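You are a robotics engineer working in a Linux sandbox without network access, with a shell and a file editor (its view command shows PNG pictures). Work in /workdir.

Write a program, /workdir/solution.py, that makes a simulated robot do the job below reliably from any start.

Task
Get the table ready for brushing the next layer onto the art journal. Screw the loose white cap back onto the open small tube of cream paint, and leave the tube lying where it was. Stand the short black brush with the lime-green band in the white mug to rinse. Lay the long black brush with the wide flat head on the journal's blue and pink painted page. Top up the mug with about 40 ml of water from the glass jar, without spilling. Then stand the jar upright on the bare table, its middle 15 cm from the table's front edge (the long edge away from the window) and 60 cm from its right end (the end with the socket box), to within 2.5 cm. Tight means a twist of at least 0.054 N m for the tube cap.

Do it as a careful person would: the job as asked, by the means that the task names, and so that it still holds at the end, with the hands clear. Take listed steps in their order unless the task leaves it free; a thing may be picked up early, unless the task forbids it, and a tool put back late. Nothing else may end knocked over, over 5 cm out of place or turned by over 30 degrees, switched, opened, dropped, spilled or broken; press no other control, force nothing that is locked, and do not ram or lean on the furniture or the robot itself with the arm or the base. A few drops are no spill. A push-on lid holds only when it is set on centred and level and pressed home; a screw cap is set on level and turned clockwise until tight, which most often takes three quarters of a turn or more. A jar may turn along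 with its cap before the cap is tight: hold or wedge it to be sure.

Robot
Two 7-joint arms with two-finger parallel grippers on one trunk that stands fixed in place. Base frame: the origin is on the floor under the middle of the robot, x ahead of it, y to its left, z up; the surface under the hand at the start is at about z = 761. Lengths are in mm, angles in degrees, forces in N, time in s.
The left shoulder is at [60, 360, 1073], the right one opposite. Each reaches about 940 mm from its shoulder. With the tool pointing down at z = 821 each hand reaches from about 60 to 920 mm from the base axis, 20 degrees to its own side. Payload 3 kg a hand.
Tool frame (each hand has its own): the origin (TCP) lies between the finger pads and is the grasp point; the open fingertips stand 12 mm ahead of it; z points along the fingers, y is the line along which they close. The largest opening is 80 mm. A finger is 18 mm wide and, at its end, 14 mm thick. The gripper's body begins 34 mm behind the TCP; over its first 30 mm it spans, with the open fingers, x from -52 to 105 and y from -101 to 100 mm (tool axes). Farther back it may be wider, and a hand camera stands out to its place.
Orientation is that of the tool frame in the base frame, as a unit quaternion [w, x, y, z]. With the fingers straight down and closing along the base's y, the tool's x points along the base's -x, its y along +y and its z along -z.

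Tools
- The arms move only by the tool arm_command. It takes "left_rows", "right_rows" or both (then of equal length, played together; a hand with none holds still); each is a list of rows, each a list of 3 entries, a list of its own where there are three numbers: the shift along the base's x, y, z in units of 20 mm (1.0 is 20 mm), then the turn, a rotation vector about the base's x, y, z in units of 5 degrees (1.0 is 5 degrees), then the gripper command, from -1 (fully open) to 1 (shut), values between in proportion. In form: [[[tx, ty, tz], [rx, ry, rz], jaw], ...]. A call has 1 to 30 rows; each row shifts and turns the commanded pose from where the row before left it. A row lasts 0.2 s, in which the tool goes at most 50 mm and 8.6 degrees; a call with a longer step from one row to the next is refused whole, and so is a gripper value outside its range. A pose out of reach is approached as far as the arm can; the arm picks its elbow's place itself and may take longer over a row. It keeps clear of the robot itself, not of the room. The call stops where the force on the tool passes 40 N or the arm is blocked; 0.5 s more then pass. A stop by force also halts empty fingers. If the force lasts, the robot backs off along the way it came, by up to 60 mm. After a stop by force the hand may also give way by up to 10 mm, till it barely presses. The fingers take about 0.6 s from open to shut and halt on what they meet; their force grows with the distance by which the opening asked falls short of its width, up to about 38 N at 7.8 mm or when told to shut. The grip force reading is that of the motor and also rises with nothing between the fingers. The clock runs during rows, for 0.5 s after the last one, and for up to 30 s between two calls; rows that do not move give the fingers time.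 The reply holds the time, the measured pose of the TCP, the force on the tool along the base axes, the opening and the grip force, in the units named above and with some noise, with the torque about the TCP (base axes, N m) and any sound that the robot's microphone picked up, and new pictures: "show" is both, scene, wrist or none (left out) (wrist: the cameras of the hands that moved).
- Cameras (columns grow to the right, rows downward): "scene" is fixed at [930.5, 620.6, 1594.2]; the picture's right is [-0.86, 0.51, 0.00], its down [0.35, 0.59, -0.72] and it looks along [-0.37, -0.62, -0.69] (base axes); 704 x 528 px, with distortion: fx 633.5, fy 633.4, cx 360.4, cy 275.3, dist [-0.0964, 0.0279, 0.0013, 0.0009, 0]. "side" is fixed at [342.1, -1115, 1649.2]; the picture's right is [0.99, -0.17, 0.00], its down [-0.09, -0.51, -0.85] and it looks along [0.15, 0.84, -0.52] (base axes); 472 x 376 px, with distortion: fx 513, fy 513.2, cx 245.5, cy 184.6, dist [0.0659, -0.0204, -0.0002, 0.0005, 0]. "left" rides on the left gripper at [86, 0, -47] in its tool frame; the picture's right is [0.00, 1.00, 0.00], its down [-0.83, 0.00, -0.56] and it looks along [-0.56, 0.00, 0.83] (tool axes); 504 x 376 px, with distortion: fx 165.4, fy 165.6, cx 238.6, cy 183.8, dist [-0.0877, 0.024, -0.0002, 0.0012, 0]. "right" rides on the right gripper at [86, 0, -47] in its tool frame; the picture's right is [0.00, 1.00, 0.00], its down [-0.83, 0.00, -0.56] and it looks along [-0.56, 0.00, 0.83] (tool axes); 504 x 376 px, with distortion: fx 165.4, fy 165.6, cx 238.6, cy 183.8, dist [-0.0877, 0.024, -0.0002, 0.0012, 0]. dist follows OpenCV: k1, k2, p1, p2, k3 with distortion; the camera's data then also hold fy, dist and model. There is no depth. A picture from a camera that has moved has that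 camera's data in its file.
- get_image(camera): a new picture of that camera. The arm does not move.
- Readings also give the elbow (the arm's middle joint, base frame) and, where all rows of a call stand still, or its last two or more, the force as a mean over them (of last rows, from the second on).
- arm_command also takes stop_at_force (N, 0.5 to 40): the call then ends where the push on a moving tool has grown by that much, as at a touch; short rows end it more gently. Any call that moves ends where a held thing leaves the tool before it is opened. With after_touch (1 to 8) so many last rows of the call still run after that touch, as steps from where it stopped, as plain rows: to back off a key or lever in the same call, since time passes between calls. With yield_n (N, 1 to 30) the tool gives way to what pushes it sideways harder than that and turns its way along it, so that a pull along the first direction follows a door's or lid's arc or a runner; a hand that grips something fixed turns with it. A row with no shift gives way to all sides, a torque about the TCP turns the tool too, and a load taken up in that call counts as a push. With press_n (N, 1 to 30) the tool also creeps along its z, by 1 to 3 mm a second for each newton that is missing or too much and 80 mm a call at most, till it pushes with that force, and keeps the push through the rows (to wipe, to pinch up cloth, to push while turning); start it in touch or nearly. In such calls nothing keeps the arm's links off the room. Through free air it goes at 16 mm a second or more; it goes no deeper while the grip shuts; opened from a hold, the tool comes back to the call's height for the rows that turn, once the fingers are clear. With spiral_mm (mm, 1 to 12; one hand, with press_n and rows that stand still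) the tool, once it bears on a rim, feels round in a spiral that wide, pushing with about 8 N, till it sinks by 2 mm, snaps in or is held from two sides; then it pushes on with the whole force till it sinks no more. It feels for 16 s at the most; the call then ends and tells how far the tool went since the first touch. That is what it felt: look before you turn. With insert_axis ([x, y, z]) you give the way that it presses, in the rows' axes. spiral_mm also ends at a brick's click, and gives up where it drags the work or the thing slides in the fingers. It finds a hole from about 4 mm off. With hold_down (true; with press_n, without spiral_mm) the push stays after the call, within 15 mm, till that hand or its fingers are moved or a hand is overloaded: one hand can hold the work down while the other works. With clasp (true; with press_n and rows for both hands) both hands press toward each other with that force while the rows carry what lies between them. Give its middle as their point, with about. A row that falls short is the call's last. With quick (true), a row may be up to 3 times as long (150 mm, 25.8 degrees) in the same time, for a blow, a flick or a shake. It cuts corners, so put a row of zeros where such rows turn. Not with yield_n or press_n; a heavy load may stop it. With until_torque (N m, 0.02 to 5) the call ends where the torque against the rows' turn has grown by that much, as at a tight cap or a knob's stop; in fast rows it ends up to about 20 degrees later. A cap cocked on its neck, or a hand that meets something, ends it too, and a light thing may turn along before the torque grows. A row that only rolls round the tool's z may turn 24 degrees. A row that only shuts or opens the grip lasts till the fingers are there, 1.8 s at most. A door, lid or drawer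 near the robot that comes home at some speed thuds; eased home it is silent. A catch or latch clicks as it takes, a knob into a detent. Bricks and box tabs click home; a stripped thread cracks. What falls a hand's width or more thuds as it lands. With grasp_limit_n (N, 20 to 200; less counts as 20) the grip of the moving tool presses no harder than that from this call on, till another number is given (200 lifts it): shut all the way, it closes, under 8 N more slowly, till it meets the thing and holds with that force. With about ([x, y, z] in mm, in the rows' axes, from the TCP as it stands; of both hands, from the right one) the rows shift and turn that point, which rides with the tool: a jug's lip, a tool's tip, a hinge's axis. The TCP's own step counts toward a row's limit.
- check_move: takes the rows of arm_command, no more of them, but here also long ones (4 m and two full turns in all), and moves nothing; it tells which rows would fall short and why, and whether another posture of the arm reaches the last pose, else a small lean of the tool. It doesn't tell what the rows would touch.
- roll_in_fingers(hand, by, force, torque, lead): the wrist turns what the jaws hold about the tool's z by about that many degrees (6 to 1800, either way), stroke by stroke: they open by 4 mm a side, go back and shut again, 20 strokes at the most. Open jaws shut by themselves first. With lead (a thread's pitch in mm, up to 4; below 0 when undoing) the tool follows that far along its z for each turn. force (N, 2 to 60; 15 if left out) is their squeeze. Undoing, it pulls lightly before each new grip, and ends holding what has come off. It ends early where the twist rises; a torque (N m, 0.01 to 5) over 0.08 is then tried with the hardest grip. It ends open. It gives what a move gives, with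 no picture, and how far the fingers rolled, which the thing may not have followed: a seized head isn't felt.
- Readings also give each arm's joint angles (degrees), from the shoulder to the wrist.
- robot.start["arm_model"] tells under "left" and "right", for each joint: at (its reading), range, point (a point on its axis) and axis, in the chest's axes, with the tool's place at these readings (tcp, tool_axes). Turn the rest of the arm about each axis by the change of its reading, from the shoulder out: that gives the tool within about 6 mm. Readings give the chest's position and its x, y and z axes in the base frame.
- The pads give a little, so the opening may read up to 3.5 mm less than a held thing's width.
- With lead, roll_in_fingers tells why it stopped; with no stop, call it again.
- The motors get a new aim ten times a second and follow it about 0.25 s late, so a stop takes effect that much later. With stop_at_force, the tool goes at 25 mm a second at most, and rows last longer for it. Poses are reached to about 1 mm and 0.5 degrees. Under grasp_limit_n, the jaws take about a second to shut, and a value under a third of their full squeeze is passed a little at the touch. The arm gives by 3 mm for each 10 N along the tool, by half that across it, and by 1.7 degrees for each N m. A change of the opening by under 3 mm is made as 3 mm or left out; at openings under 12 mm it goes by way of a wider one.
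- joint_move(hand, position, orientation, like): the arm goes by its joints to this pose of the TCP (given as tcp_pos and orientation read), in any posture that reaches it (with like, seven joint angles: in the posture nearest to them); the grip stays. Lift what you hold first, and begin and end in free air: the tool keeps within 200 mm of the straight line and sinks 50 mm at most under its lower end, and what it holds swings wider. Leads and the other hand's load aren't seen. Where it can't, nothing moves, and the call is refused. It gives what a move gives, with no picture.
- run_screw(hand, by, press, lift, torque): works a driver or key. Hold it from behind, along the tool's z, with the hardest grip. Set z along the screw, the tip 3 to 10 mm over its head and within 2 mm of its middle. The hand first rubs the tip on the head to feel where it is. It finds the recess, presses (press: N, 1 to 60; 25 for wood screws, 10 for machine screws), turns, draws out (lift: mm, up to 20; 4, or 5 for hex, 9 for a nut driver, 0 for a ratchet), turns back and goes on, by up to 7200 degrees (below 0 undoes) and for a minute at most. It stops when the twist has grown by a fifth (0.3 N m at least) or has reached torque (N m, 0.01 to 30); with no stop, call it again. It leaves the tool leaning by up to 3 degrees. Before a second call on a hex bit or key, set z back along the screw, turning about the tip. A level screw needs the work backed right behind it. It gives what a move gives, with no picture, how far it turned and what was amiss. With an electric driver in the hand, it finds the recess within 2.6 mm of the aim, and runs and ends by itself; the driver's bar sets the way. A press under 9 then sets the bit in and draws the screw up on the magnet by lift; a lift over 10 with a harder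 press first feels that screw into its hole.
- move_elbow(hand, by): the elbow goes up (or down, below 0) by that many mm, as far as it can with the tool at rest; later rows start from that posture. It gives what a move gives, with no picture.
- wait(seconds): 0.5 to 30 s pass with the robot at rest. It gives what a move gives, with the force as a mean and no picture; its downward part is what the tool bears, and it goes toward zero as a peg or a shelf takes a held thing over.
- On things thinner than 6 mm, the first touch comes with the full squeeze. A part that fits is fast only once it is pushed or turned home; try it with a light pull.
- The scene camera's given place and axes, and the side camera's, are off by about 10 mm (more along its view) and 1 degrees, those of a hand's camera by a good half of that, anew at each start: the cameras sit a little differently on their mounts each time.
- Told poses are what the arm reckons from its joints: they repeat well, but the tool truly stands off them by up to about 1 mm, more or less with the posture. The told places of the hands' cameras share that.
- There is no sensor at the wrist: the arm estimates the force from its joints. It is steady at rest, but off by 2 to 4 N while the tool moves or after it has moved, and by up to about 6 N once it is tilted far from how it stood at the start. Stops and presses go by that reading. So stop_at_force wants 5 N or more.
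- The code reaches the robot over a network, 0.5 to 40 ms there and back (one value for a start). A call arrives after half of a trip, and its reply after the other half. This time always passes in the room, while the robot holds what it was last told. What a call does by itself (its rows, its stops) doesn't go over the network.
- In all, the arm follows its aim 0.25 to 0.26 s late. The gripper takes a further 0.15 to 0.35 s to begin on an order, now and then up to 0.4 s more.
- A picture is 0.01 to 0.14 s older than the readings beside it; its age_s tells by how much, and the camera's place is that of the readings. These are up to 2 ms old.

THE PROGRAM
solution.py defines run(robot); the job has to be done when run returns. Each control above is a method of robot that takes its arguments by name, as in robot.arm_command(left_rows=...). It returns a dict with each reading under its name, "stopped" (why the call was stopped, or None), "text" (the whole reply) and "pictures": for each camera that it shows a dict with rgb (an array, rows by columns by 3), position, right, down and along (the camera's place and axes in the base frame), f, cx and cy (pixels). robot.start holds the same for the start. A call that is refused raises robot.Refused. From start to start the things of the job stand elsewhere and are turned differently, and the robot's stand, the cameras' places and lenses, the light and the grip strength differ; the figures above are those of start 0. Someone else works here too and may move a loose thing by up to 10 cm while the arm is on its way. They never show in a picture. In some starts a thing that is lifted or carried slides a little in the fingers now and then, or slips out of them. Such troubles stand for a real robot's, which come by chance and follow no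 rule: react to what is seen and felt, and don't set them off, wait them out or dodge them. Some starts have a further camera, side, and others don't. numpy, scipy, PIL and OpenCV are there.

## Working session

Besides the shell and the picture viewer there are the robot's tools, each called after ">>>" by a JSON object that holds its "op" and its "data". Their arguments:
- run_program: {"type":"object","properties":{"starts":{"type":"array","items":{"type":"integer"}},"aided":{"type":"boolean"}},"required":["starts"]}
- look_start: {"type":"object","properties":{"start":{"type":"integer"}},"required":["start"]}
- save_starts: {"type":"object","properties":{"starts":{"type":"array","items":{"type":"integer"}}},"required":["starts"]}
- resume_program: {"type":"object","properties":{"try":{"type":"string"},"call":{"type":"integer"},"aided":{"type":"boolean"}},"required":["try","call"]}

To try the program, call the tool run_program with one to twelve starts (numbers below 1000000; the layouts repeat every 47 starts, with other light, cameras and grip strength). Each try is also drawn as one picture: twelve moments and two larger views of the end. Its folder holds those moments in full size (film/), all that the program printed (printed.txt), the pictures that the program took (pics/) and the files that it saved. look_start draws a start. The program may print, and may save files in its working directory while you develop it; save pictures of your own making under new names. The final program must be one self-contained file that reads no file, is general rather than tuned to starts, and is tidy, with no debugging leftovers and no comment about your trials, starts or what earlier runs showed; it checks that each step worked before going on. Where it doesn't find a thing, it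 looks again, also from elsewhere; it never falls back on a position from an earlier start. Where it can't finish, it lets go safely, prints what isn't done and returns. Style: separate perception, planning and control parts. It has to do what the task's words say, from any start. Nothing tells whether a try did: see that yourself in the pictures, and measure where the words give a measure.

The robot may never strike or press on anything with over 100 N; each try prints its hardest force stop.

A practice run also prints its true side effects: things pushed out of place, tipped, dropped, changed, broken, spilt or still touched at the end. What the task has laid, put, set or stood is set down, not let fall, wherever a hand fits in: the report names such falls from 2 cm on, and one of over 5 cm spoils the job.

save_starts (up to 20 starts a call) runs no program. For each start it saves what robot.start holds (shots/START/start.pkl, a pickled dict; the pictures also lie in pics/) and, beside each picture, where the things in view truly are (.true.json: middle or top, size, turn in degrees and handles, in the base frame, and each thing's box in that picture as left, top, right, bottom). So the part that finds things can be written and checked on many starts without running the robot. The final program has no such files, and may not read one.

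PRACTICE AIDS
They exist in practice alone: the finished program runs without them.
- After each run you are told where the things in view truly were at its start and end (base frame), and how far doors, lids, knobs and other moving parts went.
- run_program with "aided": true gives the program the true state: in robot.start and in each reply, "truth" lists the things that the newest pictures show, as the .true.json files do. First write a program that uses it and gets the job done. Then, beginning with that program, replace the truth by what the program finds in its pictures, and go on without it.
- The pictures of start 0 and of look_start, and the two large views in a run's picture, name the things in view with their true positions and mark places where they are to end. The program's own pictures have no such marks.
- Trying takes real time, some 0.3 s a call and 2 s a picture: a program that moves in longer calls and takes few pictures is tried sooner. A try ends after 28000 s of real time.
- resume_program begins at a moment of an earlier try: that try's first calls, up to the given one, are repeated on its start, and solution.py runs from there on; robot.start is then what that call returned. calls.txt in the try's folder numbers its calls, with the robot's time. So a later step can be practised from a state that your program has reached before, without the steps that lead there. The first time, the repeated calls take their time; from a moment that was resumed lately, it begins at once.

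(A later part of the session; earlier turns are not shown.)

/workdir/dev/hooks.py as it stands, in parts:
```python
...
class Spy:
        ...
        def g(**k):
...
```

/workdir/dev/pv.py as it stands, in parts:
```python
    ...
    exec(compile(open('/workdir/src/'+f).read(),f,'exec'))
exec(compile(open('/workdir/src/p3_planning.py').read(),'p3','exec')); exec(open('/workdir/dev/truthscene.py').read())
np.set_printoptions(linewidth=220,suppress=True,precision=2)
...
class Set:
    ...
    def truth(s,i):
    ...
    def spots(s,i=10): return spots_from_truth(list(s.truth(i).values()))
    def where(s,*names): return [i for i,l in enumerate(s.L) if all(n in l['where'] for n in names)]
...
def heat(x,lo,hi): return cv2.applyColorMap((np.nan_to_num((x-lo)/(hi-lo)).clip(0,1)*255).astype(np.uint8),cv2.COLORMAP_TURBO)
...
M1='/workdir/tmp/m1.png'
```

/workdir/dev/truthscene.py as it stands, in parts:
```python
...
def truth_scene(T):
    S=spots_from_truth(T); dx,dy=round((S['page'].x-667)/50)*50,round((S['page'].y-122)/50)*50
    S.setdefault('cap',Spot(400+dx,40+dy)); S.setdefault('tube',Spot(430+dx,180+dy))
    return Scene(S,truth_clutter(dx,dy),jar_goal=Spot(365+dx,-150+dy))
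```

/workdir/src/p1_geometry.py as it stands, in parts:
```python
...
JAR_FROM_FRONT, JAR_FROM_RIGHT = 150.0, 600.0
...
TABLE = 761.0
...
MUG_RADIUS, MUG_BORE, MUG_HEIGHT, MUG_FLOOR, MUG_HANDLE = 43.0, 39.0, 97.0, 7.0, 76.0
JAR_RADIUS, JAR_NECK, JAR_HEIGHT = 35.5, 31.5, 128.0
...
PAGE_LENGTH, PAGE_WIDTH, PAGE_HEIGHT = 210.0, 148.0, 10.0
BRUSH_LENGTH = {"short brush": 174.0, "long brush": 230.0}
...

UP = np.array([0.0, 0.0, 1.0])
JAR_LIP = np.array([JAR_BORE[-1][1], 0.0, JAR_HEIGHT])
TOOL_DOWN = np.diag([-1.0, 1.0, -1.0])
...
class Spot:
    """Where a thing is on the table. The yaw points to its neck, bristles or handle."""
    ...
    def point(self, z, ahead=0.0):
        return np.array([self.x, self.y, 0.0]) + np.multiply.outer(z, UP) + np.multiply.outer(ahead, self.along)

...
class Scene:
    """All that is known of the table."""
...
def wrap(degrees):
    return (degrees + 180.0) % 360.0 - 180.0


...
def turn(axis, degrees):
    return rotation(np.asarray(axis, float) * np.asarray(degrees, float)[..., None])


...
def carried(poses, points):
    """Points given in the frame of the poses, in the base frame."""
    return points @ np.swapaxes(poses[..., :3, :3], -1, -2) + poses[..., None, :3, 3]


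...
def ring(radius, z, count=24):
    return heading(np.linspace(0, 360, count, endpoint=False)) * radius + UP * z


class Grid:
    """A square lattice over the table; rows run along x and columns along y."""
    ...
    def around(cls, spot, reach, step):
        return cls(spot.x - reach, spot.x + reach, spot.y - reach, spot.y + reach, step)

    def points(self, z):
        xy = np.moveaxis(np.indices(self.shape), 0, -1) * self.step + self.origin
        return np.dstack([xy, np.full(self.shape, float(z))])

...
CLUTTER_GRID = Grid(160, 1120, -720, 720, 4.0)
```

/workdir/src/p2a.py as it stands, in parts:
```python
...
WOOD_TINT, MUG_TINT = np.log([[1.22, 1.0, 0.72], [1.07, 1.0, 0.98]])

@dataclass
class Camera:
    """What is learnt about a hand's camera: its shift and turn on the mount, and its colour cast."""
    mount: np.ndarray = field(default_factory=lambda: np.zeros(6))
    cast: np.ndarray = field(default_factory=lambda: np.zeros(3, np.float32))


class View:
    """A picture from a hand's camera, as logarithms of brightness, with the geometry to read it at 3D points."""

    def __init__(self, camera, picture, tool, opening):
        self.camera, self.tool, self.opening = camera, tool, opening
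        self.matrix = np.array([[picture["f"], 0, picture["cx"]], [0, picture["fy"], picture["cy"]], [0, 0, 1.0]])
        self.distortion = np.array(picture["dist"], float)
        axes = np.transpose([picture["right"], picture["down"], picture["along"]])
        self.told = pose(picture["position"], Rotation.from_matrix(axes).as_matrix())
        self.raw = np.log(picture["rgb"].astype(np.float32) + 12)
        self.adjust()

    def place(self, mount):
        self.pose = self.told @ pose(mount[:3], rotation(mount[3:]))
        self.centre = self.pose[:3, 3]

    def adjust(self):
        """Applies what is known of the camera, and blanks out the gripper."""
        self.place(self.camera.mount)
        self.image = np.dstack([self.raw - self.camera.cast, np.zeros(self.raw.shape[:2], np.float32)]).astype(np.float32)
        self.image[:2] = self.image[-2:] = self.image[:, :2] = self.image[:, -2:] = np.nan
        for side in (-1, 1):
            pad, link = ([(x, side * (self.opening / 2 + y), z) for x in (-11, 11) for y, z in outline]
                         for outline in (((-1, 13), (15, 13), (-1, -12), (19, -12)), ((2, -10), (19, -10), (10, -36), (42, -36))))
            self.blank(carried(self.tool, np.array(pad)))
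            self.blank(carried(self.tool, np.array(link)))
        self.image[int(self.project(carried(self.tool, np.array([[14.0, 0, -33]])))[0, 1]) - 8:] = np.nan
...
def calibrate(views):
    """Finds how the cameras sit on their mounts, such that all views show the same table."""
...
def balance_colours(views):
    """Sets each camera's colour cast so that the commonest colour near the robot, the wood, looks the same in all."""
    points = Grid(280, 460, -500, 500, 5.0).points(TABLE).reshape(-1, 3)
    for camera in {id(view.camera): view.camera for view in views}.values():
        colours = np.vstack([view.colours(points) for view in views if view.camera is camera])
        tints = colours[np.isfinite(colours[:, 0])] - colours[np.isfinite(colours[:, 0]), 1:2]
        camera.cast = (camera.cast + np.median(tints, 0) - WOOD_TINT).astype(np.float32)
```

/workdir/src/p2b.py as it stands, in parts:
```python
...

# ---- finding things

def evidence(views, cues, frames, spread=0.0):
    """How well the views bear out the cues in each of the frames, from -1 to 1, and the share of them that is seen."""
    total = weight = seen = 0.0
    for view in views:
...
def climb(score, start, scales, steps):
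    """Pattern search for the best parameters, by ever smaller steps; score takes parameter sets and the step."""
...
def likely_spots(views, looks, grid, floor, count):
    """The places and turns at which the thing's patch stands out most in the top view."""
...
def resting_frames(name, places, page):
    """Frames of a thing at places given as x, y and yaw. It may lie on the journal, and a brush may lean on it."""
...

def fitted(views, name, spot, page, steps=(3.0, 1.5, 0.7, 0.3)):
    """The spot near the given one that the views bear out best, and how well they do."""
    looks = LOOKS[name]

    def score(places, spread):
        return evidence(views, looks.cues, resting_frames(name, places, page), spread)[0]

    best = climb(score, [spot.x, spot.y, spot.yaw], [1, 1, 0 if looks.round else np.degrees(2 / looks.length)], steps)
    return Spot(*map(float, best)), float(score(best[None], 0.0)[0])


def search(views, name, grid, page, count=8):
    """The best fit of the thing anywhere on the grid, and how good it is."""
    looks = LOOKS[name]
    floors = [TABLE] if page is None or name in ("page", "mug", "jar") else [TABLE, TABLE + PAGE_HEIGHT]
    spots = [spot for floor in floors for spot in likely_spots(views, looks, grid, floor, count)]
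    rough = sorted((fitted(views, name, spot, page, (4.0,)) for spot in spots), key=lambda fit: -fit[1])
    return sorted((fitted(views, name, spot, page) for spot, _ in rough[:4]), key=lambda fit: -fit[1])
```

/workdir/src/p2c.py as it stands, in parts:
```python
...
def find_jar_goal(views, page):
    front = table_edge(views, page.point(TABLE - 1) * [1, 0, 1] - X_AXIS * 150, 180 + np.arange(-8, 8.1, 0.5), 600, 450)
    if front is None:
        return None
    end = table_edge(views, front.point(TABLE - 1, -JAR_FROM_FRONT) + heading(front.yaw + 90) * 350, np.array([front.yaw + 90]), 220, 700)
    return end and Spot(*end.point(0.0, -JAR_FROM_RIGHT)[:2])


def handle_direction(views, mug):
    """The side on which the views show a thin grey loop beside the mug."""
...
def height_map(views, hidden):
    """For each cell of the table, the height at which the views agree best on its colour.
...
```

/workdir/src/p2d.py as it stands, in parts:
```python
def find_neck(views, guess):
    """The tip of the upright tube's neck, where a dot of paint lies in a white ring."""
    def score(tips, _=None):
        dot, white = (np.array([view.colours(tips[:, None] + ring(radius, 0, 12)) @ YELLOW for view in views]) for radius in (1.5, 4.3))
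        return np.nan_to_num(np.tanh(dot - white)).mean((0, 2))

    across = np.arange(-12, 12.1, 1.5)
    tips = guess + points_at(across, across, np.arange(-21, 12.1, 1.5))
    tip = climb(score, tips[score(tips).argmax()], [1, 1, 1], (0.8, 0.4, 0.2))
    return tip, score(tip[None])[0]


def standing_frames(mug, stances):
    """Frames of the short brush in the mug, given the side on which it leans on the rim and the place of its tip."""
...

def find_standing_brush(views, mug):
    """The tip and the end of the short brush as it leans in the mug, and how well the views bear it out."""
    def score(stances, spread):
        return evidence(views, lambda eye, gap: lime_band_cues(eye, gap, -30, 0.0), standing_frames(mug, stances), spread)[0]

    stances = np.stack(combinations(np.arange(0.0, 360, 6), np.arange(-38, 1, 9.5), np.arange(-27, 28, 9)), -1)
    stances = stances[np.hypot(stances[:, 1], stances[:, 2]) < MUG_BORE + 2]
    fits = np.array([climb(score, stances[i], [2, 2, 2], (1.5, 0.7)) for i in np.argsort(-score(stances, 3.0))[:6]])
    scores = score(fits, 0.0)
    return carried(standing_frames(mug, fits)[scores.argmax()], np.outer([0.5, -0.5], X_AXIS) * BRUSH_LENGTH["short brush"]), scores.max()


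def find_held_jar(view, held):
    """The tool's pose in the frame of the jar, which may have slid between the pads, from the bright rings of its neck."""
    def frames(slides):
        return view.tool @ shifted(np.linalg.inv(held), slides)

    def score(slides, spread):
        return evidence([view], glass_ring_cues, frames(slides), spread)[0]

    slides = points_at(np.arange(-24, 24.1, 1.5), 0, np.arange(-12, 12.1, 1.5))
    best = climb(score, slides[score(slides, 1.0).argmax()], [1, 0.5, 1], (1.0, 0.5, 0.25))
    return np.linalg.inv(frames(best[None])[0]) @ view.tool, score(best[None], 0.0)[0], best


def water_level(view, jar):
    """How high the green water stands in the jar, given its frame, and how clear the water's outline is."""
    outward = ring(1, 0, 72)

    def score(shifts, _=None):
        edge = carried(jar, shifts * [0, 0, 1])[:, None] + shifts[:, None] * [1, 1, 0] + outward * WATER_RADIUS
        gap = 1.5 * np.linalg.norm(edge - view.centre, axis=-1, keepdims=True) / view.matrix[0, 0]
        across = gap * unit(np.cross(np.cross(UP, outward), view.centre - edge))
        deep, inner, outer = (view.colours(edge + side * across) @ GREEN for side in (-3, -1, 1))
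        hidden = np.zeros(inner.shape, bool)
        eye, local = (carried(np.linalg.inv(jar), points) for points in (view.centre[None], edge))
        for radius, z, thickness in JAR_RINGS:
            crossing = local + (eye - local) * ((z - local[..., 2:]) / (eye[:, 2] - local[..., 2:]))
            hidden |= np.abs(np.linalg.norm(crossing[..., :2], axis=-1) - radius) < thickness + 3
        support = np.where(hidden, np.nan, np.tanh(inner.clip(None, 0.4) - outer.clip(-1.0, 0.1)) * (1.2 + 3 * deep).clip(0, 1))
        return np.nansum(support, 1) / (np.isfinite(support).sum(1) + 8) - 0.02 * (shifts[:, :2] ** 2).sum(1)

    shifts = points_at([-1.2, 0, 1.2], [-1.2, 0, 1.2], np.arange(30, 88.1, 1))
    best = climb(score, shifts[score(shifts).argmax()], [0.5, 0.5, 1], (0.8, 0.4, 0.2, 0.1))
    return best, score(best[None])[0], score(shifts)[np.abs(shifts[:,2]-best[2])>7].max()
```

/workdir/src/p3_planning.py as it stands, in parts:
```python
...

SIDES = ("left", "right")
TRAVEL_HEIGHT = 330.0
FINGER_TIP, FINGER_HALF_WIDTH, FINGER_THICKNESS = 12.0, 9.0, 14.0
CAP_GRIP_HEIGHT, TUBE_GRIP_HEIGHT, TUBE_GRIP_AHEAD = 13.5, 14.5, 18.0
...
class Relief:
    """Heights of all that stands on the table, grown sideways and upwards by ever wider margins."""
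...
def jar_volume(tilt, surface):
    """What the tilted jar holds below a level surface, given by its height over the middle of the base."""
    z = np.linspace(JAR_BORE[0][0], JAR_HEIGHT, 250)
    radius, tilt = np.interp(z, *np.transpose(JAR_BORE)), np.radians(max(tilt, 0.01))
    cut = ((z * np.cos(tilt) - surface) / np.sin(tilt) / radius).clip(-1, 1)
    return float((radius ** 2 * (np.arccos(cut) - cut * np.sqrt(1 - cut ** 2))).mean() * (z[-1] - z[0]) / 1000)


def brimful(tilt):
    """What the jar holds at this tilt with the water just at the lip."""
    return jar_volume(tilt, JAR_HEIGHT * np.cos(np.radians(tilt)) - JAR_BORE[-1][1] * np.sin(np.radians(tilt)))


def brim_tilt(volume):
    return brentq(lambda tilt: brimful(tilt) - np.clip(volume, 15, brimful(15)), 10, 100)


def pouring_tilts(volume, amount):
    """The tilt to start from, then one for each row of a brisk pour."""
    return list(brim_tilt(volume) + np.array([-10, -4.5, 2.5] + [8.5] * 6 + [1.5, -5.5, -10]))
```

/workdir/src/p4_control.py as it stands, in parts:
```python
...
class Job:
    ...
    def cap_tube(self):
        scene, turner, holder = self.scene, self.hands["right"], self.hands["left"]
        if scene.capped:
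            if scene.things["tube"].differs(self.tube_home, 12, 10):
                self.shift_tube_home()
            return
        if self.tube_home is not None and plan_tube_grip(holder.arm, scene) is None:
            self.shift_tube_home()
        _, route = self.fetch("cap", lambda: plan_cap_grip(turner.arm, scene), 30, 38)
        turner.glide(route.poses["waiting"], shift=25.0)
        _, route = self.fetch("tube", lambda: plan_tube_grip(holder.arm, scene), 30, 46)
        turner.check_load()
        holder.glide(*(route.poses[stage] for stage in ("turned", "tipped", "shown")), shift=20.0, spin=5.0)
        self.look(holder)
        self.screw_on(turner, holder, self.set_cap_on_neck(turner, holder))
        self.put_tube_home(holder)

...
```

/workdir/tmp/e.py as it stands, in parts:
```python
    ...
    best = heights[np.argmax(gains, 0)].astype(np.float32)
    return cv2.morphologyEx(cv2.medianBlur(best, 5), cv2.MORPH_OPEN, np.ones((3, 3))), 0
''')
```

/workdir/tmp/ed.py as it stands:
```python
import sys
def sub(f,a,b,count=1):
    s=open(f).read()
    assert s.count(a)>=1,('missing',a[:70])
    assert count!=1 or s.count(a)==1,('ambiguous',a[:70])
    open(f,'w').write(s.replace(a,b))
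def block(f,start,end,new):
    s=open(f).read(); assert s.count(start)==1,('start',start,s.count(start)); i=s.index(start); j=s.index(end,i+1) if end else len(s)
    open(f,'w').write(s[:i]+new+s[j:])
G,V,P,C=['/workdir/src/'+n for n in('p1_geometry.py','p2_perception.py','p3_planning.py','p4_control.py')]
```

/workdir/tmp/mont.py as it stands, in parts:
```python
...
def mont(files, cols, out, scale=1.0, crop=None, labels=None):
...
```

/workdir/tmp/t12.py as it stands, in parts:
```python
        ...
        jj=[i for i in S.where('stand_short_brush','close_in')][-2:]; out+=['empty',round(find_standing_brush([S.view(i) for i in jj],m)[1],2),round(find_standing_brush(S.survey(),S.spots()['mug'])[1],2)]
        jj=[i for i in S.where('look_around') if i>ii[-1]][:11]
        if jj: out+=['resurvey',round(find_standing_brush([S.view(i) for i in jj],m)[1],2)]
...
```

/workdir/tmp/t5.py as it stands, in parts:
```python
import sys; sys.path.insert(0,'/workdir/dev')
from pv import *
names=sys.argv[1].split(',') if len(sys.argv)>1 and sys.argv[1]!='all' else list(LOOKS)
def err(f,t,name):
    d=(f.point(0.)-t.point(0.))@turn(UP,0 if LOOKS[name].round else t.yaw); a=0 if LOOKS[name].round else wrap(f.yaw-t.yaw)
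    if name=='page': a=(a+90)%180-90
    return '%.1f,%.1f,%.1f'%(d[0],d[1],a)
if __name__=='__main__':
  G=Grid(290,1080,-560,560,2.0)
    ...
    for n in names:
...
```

View /workdir/tmp/m1.png

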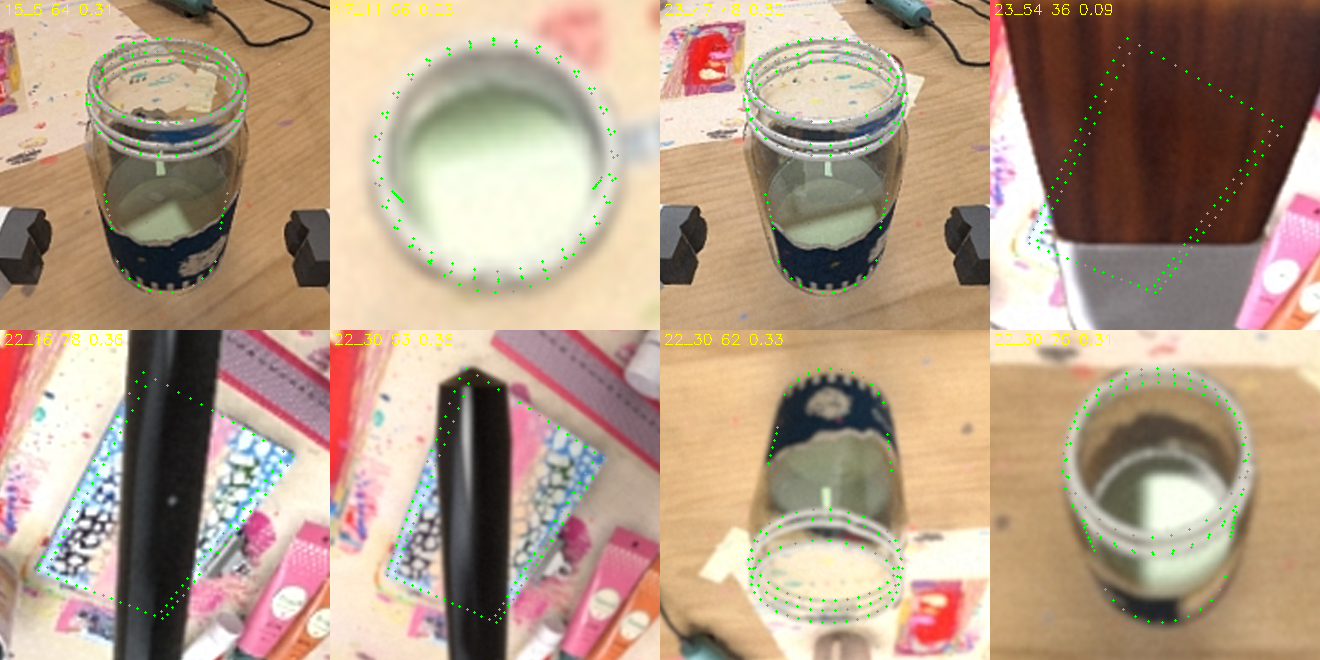

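```bash
cd /workdir && python - <<'E'
import sys; sys.path.insert(0,'/workdir/tmp')
from ed import *
b,c,d=['/workdir/src/p2%s.py'%x for x in 'bcd']
block(b,'@dataclass\nclass Looks','# ---- finding things','''@dataclass
class Looks:
    """How a thing is searched for: as a patch of one tone in a top view at some height, then by its cues."""
    cues: object
    least_score: float
    tone: np.ndarray
    height: float
    length: float
    width: float
    surround: float
    ahead: float = 0.0
    aside: float = 0.0

    @property
    def round(self):
        return self.length == self.width

    def outside(self, offsets, yaw):
        """How far points lie outside the patch, given their offsets from its middle."""
        local = np.abs(np.abs(offsets @ turn(UP, yaw)[:2, :2]) - [0, self.aside])
        return np.linalg.norm(local, axis=-1) - self.width / 2 if self.round else (local - [self.length / 2, self.width / 2]).max(-1)


LOOKS = {"page": Looks(page_cues, 0.3, BLUE, PAGE_HEIGHT, PAGE_LENGTH, 22, 16, aside=63),
         "mug": Looks(mug_cues, 0.35, DARK, MUG_HEIGHT, 76, 76, 5),
         "jar": Looks(jar_cues, 0.3, DARK, 20, 68, 68, 14),
         "tube": Looks(tube_cues, 0.52, PALE, 12, 118, 39, 10, -5),
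         "cap": Looks(cap_cues, 0.55, PALE, 15, 34, 34, 10),
         "long brush": Looks(long_brush_cues, 0.44, DARK, 6, 168, 9, 6, -31),
         "short brush": Looks(short_brush_cues, 0.44, DARK, 4.5, 112, 7, 6, -14)}


''')
block(b,'def fitted(',None,'''def fitted(views, name, spot, page, steps=(3.0, 1.5, 0.7, 0.3)):
    """The spot near the given one that the views bear out best, and how well they do."""
    looks = LOOKS[name]

    def score(places, spread):
        return evidence(views, looks.cues, resting_frames(name, places, page), spread)[0]

    best = climb(score, [spot.x, spot.y, spot.yaw], [1, 1, 0 if looks.round else np.degrees(2 / looks.length)], steps)
    return Spot(*map(float, best)), float(score(best[None], 0.0)[0])


def best_fit(views, name, spots, page):
    rough = sorted((fitted(views, name, spot, page, (4.0,)) for spot in spots), key=lambda fit: -fit[1])
    return max((fitted(views, name, spot, page) for spot, _ in rough[:4]), key=lambda fit: fit[1])


def spots_on_table(views, name, grid, page, count):
    floors = [TABLE] if page is None or name in ("page", "mug", "jar") else [TABLE, TABLE + PAGE_HEIGHT]
    return [spot for floor in floors for spot in likely_spots(views, LOOKS[name], grid, floor, count)]


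def spots_nearby(views, name, spot, page):
    """Where a thing may have been moved to: the best places for it as it lay, and those that a top view suggests."""
    places = Grid.around(spot, MOVED_REACH, 6.0).points(spot.yaw).reshape(-1, 3)
    scores = evidence(views, LOOKS[name].cues, resting_frames(name, places, None), 4.0)[0]
    grid = Grid.around(spot, MOVED_REACH + LOOKS[name].length / 2, 1.5)
    return [Spot(*places[i]) for i in np.argsort(-scores)[:4]] + spots_on_table(views, name, grid, page, 4)


def share_seen(views, name, spot, page):
    return evidence(views, LOOKS[name].cues, resting_frames(name, np.array([[spot.x, spot.y, spot.yaw]]), page))[1][0]
''')
sub(b,"# ---- finding things\n","# ---- finding things\n\nMOVED_REACH = 114.0\n\n")
sub(c,"    return cv2.morphologyEx(cv2.medianBlur(best, 5), cv2.MORPH_OPEN, np.ones((3, 3))), 0\n",'''    return cv2.morphologyEx(cv2.medianBlur(best, 5), cv2.MORPH_OPEN, np.ones((3, 3)))


def find_clutter(views, scene):
    """The heights of whatever stands on the table besides the things of the job."""
    things, cells = scene.things, CLUTTER_GRID.points(0)[..., :2]
    heights = height_map(views, [things[name].point(TABLE) + np.vstack([ring(radius + 2, 0), ring(radius + 2, top)])
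                                 for name, radius, top in (("mug", MUG_RADIUS, MUG_HEIGHT), ("jar", JAR_RADIUS, JAR_HEIGHT))])
    keep = (heights > 12) & (cells > [scene.jar_goal.x - JAR_FROM_FRONT + 40, scene.jar_goal.y - JAR_FROM_RIGHT]).all(-1)
    for name in set(things) & {"mug", "jar", "tube", "cap"}:
        keep &= LOOKS[name].outside(cells - [things[name].x, things[name].y], things[name].yaw) > 22
    labels, _ = ndimage.label(keep)
    keep &= (np.bincount(labels.ravel()) > 30)[labels]
    return cv2.dilate(np.where(keep, heights + 6, 0).astype(np.float32), np.ones((3, 3)))
''')
sub(d,"    return tip, score(tip[None])[0]\n","    return tip if score(tip[None])[0] > 0.45 else None\n")
sub(d,'''in the mug, and how well the views bear it out."""''','''in the mug, if it is there."""''')
sub(d,'''    return carried(standing_frames(mug, fits)[scores.argmax()], np.outer([0.5, -0.5], X_AXIS) * BRUSH_LENGTH["short brush"]), scores.max()''',
'''    ends = carried(standing_frames(mug, fits)[scores.argmax()], np.outer([0.5, -0.5], X_AXIS) * BRUSH_LENGTH["short brush"])
    return ends if scores.max() > least_score else None''')
sub(d,"def find_standing_brush(views, mug):","def find_standing_brush(views, mug, least_score):")
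sub(d,"    return np.linalg.inv(frames(best[None])[0]) @ view.tool, score(best[None], 0.0)[0], best\n","    return np.linalg.inv(frames(best[None])[0]) @ view.tool if score(best[None], 0.0)[0] > 0.25 else held\n")
sub(d,'''given its frame, and how clear the water's outline is."""''','''given the jar's frame; None if its outline is not clear."""''')
block(d,"    return best, score(best[None])[0], score(shifts)",None,'''    return float(best[2]) if score(best[None])[0] > 0.15 else None


class Sight:
    """Keeps the scene up to date from the pictures that the hands take."""
    WORK_AREA = Grid(290, 1080, -560, 560, 2.0)

    def __init__(self, scene):
        self.scene = scene
        self.cameras = {side: Camera() for side in SIDES}

    def view(self, side, picture, tool, opening):
        return View(self.cameras[side], picture, tool, opening)

    def take_in(self, views):
        """Reads the whole table from the views of a survey; gives the names of what it could not find."""
        scene, things = self.scene, {}
        if scene.clutter is None:
            calibrate(views)
            balance_colours(views)
        scene.standing_brush = None
        for name, looks in LOOKS.items():
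            if name == "cap" and scene.capped or name == "short brush" and scene.standing_brush is not None:
                continue
            page = things.get("page")
            things[name], score = best_fit(views, name, spots_on_table(views, name, self.WORK_AREA, page, 8), page)
            print("  dbg found", name, np.round([things[name].x, things[name].y, things[name].yaw], 1), round(score, 2))
            if score < looks.least_score:
                return [name]
            if name == "mug":
                things[name] = replace(things[name], yaw=handle_direction(views, things[name]))
                scene.standing_brush = find_standing_brush(views, things[name], 0.35)
        scene.jar_goal = scene.jar_goal or find_jar_goal(views, things["page"])
        if scene.jar_goal is None:
            return ["the table's edges"]
        scene.things = things
        scene.clutter = find_clutter(views, scene)
        return []

    def follow(self, name, views):
        """Updates a thing from ever newer views, and the tall things near it; tells whether the thing is still to be seen."""
        for other in {"mug", "jar"} & set(self.scene.things) - {name}:
            self.relocate(other, views[-1], 0.45)
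        found = self.relocate(name, views[-1], LOOKS[name].least_score)
        if found == "in place":
            spot, score = fitted(views, name, self.scene.things[name], self.scene.things["page"])
            if score > LOOKS[name].least_score:
                self.put(name, spot)
        return found != "lost"

    def relocate(self, name, view, least_score):
        """Checks a thing against one view, and looks round for it where its known place fits less than well."""
        known, page = self.scene.things[name], self.scene.things["page"]
        if share_seen([view], name, known, page) < 0.5:
            return "hidden"
        score = fitted([view], name, known, page)[1]
        if score < least_score + 0.1:
            spot, better = best_fit([view], name, spots_nearby([view], name, known, page), page)
            if better > max(score + 0.15, least_score) and share_seen([view], name, spot, page) > 0.6:
                print("  dbg moved", name, known, spot, round(score, 2), round(better, 2))
                self.put(name, spot)
                return "moved"
        return "in place" if score > 0.6 * least_score else "lost"

    def put(self, name, spot):
        scene, known = self.scene, self.scene.things[name]
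        if LOOKS[name].round or name == "page":
            spot = replace(spot, yaw=known.yaw + (name == "page") * wrap(2 * (spot.yaw - known.yaw)) / 2)
        if name == "mug" and scene.standing_brush is not None:
            scene.standing_brush = scene.standing_brush + spot.point(0.0) - known.point(0.0)
        scene.things[name] = spot
''')
sub('/workdir/src/p2a.py',"        camera.cast = (camera.cast + np.median(tints, 0) - WOOD_TINT).astype(np.float32)\n","        camera.cast = (camera.cast + np.median(tints, 0) - WOOD_TINT).astype(np.float32)\n    for view in views:\n        view.adjust()\n")
sub(P,'SIDES = ("left", "right")\n','')
sub(G,'UP = np.array([0.0, 0.0, 1.0])\n','SIDES = ("left", "right")\nUP = np.array([0.0, 0.0, 1.0])\n')
E
cat > tmp/t18.py <<'E'
import sys; sys.path.insert(0,'/workdir/dev'); sys.path.insert(0,'/workdir/tmp')
from pv import *
import pv
from t5 import err
warnings.simplefilter('ignore')
ims=[];lab=[]
for r in sys.argv[1:]:
    S=Set(r); ii=S.where('look_around'); sc=Scene(); si=Sight(sc); si.cameras=S.cams; sc.clutter=0
    for k in range(0,len(ii)-10,11):
        V=[S.view(i) for i in ii[k:k+11]]; T=S.spots(ii[k+10]); sc.capped=any(i<ii[k] for i in S.where('screw_on')); out=[]
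        pv.print=lambda *a: out.append('%s %.2f'%(a[1][:4],a[-1])); t=time.time(); m=si.take_in(V)
        print(r,k,m,sc.standing_brush is not None,*[o+' ['+err(sc.things[n],T[n],n)+']' if n in T else o for o,n in zip(out,sc.things)],round(time.time()-t))
        if k==0:
            im=heat(sc.clutter,0,90); tc=truth_scene(list(S.truth(10).values())).clutter
            im=cv2.resize(im,None,fx=2,fy=2,interpolation=0); e=cv2.Canny(cv2.resize((tc>0).astype(np.uint8)*255,None,fx=2,fy=2,interpolation=0),50,100)>0; im[e]=255
            h=Relief(replace(sc,clutter=None)).height; e=cv2.Canny((h>0).astype(np.uint8)*255,50,100)>0; im[:e.shape[0],:e.shape[1]][e]=(0,255,255)
            ims.append(top(im)); lab.append(r)
mont(ims,3,M1,.65,None,lab)
E
python tmp/t18.py 15_5 17_11 17_30 22_16 22_30 23_49 23_54 23_56 23_66
```

```text
15_5 0 [] False page 0.68 [1.2,1.1,0.5] mug 0.75 [1.6,1.1,0.0] jar 0.48 [0.7,0.9,0.0] tube 0.85 [0.1,-0.4,-0.4] cap 0.74 [0.8,0.7,0.0] long 0.73 [-0.6,-1.4,-0.6] shor 0.81 [1.3,0.6,0.5] 13
15_5 11 [] False page 0.68 [0.9,1.1,0.4] mug 0.76 [1.6,1.2,0.0] jar 0.49 [1.0,0.9,0.0] tube 0.87 [-0.7,-0.2,0.0] cap 0.75 [2.0,1.7,0.0] long 0.74 [-0.5,-1.1,-0.3] shor 0.80 [1.2,0.6,0.2] 12
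17_11 0 [] False page 0.62 [0.5,-0.0,0.4] mug 0.67 [-0.3,1.8,0.0] jar 0.53 [1.2,0.2,0.0] tube 0.81 [-1.3,-0.8,-0.1] cap 0.79 [0.4,0.3,0.0] long 0.68 [0.3,-0.0,-0.1] shor 0.67 [-0.4,-0.7,-0.2] 13
17_11 11 [] False page 0.62 [0.5,0.3,0.4] mug 0.68 [-0.0,1.8,0.0] jar 0.53 [0.4,-0.1,0.0] tube 0.79 [0.8,-0.3,-179.8] long 0.68 [0.2,0.2,-0.1] shor 0.67 [-0.8,-0.7,-0.1] 12
17_30 0 [] False page 0.58 [-0.2,0.7,0.4] mug 0.57 [1.5,1.1,0.0] jar 0.46 [0.8,0.9,0.0] tube 0.79 [-1.8,-0.2,0.4] cap 0.78 [0.2,0.5,0.0] long 0.57 [0.0,0.8,0.0] shor 0.56 [1.2,1.0,0.3] 13
17_30 11 [] False page 0.59 [-0.2,0.4,0.4] mug 0.57 [1.8,1.2,0.0] jar 0.45 [0.7,0.9,0.0] tube 0.80 [-2.2,-0.2,0.7] long 0.57 [0.3,1.0,0.0] shor 0.60 [1.0,0.9,1.3] 11
17_30 22 [] False page 0.59 [-0.1,0.7,0.5] mug 0.57 [1.8,1.2,0.0] jar 0.45 [0.7,0.8,0.0] tube 0.79 [-2.2,-0.2,0.7] long 0.57 [0.3,0.8,-0.0] shor 0.51 [-0.3,0.5,0.2] 10
17_30 33 [] False page 0.59 [-0.2,0.4,0.4] mug 0.58 [1.8,1.2,0.0] jar 0.46 [1.0,0.9,0.0] tube 0.80 [-2.4,0.1,0.6] long 0.57 [0.4,0.8,-0.2] shor 0.65 [-2.0,-0.7,0.7] 12
17_30 44 [] False page 0.59 [-0.2,0.4,0.2] mug 0.57 [1.8,1.1,0.0] jar 0.45 [1.1,0.8,0.0] tube 0.79 [-2.5,-0.1,0.7] long 0.57 [0.1,0.8,-0.0] shor 0.66 [-0.5,0.9,0.3] 10
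22_16 0 [] False page 0.61 [0.5,1.1,0.4] mug 0.66 [-1.1,0.9,0.0] jar 0.56 [1.2,1.1,0.0] tube 0.80 [-0.9,-0.0,-0.1] cap 0.77 [0.7,-0.3,0.0] long 0.65 [-1.9,-1.2,-0.4] shor 0.61 [-1.3,0.1,-0.5] 11
22_16 11 [] False page 0.61 [0.5,1.2,0.4] mug 0.66 [-1.2,0.9,0.0] jar 0.56 [1.1,1.1,0.0] tube 0.80 [-0.8,-0.0,-0.1] cap 0.77 [0.7,0.0,0.0] long 0.65 [-2.2,-1.1,-0.4] shor 0.61 [-1.1,0.0,-0.6] 11
22_16 22 [] False page 0.61 [0.5,1.2,0.4] mug 0.66 [-1.1,0.9,0.0] jar 0.56 [0.8,1.0,0.0] tube 0.80 [-1.9,0.7,-0.2] long 0.65 [-1.5,-1.0,-0.3] shor 0.60 [-1.3,0.0,-0.3] 10
22_16 33 [] True page 0.61 [0.5,1.1,0.5] mug 0.69 [-0.8,1.2,0.0] jar 0.55 [1.1,1.1,0.0] tube 0.73 [1.7,-0.2,-179.6] long 0.61 [-0.5,-0.7,0.4] 9
22_30 0 [] False page 0.58 [-0.5,0.7,0.4] mug 0.57 [1.8,1.2,0.0] jar 0.46 [0.8,0.9,0.0] tube 0.80 [-1.8,-0.2,0.3] cap 0.78 [0.0,0.5,0.0] long 0.57 [0.1,0.8,-0.0] shor 0.55 [1.4,1.3,0.6] 12
22_30 11 [] False page 0.59 [-0.2,0.7,0.4] mug 0.57 [1.8,1.2,0.0] jar 0.46 [0.8,1.1,0.0] tube 0.80 [-2.2,-0.1,0.3] long 0.57 [0.3,1.0,0.0] shor 0.56 [1.6,1.2,0.6] 10
23_49 0 [] False page 0.62 [1.3,0.4,0.4] mug 0.70 [-1.5,0.7,0.0] jar 0.50 [1.2,0.5,0.0] tube 0.79 [0.5,-0.4,-0.4] cap 0.75 [1.3,0.7,0.0] long 0.66 [1.0,-0.2,-0.6] shor 0.75 [1.0,0.3,0.3] 12
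23_54 0 [] False page 0.53 [0.2,-0.4,0.5] mug 0.67 [1.2,0.1,0.0] jar 0.53 [1.5,0.2,0.0] tube 0.77 [-1.2,-1.5,0.0] cap 0.69 [0.7,-1.5,0.0] long 0.65 [-1.3,-0.2,-0.8] shor 0.74 [0.5,-0.4,0.5] 14
23_56 0 [] False page 0.64 [0.8,0.4,0.2] mug 0.73 [-1.6,0.9,0.0] jar 0.55 [-0.3,0.5,0.0] tube 0.81 [-0.5,0.0,-0.4] cap 0.76 [0.9,0.8,0.0] long 0.77 [-0.3,0.7,-0.2] shor 0.78 [0.1,1.5,-0.2] 14
23_56 11 [] False page 0.64 [0.9,0.3,0.2] mug 0.73 [-1.5,0.6,0.0] jar 0.53 [-0.5,0.1,0.0] tube 0.78 [2.1,-1.2,-180.0] long 0.77 [-0.4,1.0,0.0] shor 0.79 [0.5,1.3,-0.2] 13
23_66 0 [] False page 0.60 [0.2,-1.2,0.2] mug 0.64 [-0.2,-2.8,0.0] jar 0.56 [0.0,-1.3,0.0] tube 0.79 [-1.5,-1.1,0.0] cap 0.75 [0.0,-1.7,0.0] long 0.74 [-0.3,-0.9,0.1] shor 0.71 [-1.2,0.4,0.3] 14
23_66 11 [] False page 0.59 [0.5,-0.9,0.1] mug 0.64 [-0.2,-2.8,0.0] jar 0.56 [0.0,-1.2,0.0] tube 0.80 [-2.1,-0.8,-0.4] cap 0.71 [1.0,-1.0,0.0] long 0.74 [-0.4,-0.8,0.1] shor 0.71 [-0.7,0.6,0.6] 13
23_66 22 [] False page 0.59 [0.5,-0.8,0.3] mug 0.64 [-0.2,-2.8,0.0] jar 0.56 [0.0,-1.3,0.0] tube 0.81 [-2.1,-0.9,0.1] cap 0.71 [1.1,-1.5,0.0] long 0.73 [-0.1,-0.7,0.4] shor 0.71 [-1.4,0.5,0.6] 12
```

View /workdir/tmp/m1.png

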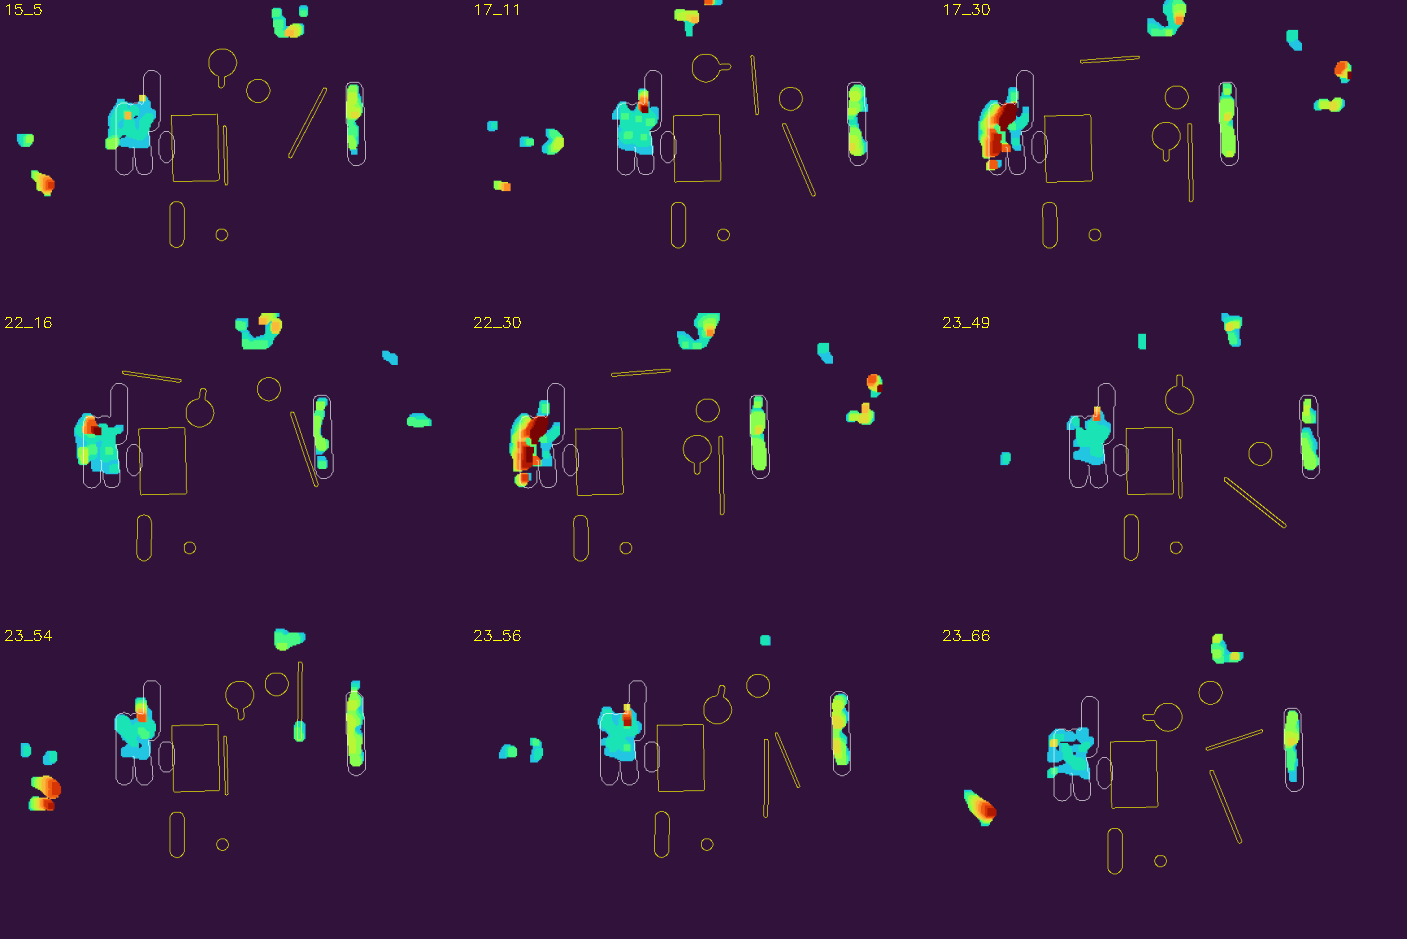

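```bash
cd /workdir && cat > tmp/t19.py <<'E'
import sys; sys.path.insert(0,'/workdir/dev')
from pv import *
D=np.array([(75.2,54.8),(62.3,52.6),(58,51),(71.3,54.7),(61,52.5),(64.8,52.6),(58,51.3),(59,52.2),(62.2,51.7),(65.2,57.4)])
V=np.array([[jar_volume(0,z) for z in d] for d in D]); t=np.array(pouring_tilts(199,40)); print(t,brimful(t.max())); print(V.T)
for v in (140,160,180,200,220,240,260): print(v,round(brim_tilt(v),1),end='; ')
T=np.arange(30,100,.5); B=[brimful(x) for x in T]
def sim(v,t,k,n,off):
    tt=np.interp(np.arange(0,len(t)*.2+1,.02),np.arange(len(t))*.2,t); from scipy.ndimage import gaussian_filter1d as g; b=np.interp(g(tt,4),T,B)+off; v=np.array(v,float)
    for x in b: v=v-k*((v-x).clip(0)/50)**n*.02
    return v
print()
for n in (1.5,2):
    o=least_squares(lambda p:sim(V[:-1,0],t,p[0],n,p[1])-V[:-1,1],[22,0]); print(n,o.x,o.fun)
E
python tmp/t19.py; cat tmp/exp_pour.py | head -50
```

```text
[56.48 61.98 68.98 74.98 74.98 74.98 74.98 74.98 74.98 67.98 60.98 56.48] 120.4204725165228
[[242.66 200.24 184.96 230.78 195.14 208.72 184.96 188.36 198.54 208.72]
 [174.72 166.3  161.21 173.09 166.3  166.3  161.21 164.6  162.9  183.27]]
140 72.8; 160 70.7; 180 68.5; 200 66.4; 220 64.1; 240 61.6; 260 58.6; 
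1.5 [42.26 18.19] [-0.28 -0.39  0.38 -0.64 -1.74  1.66  0.38 -1.98  2.56]
2 [25.55  4.59] [-0.44 -0.27  0.24 -0.62 -1.67  1.83  0.24 -2.04  2.67]
def run(robot):
    b=Bot(robot)
    import builtins
    T={t['name']:t for t in robot.start['truth']}
    J=np.array(T['water jar']['centre'][:2]+[761.]); M=np.append(mugc(T['rinsing mug']),858)
    b.move('left',[500,400,1100],toolR())
    head=20; R=toolR(head,55); hd=rot([0,0,1],head)[:,0]
    g=J+[0,0,120]-3*hd
    def look(tag):
        for i,(back,up) in enumerate([(40,70),(20,45),(45,25)]):
            b.move('right',g-hd*back+[0,0,up],R); b.pic('right',f'lev{tag}{i}',.5)
    b.move('right',g-hd*100+[0,0,100],R)
    look('a')
    b.move('right',g-R[:,2]*40,R); b.move('right',g,R,step=10)
    b.grip('right',1); b.move('right',g+[0,0,40],R,step=10); show(b.pic('right','held'),['jar'])
    p,Rl=lookR(M+[-60,170,110],M+[0,-10,20]); b.move('left',p,Rl)
    gam=110; u=rot([0,0,1],gam)[:,0]; w=rot([0,0,1],gam)[:,1]
    R0=rot([0,0,1],gam-45-head)
    def pose(th,L=None):
        if L is None: L=M-u*15+[0,0,max(22,4+28/np.tan(np.radians(th))+7.5/np.sin(np.radians(th)))]
        Q=rot(w,th); base=L-Q@(28*u+[0,0,128]); return base+Q@R0@(g-J),Q@R0@R
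    b.move('right',*pose(0,M-u*70+[0,0,70]),step=20,turn=4)
    b.move('right',*pose(30,M-u*35+[0,0,50]),step=10,turn=3)
    b.move('right',*pose(45),step=10,turn=3)
    b.move('right',*pose(55),step=10,turn=2); show(b.pic('right','t55',1),['jar'])
    def play(ths):
        p0,Q0=b.pose('right'); rows=[]
        for th in ths:
            p,Q=pose(th); rows.append([list((p-p0)/20),list(np.degrees(Rot.from_matrix(Q@Q0.T).as_rotvec())/5),1]); p0,Q0=p,Q
        t0=b.last['t']; b.last=robot.arm_command(right_rows=rows); print('play',len(rows),b.last['t']-t0,b.last['stopped'])
    play([61,68,74,74,74,74,74,74,67,60,55])
    show(b.pic('right','t55b',0),['jar']); b.pic('left','after')
    b.move('right',*pose(45),step=10,turn=3)
    b.move('right',*pose(30,M-u*35+[0,0,50]),step=10,turn=3)
    b.move('right',*pose(0,M-u*70+[0,0,70]),step=20,turn=4)
    b.move('right',g+[0,0,30],R,step=20,turn=4)
    show(b.pic('right','held2'),['jar'])
    b.move('right',g,R,step=5); b.grip('right',-1)
    b.move('right',g-R[:,2]*50,R)
    look('b')
```

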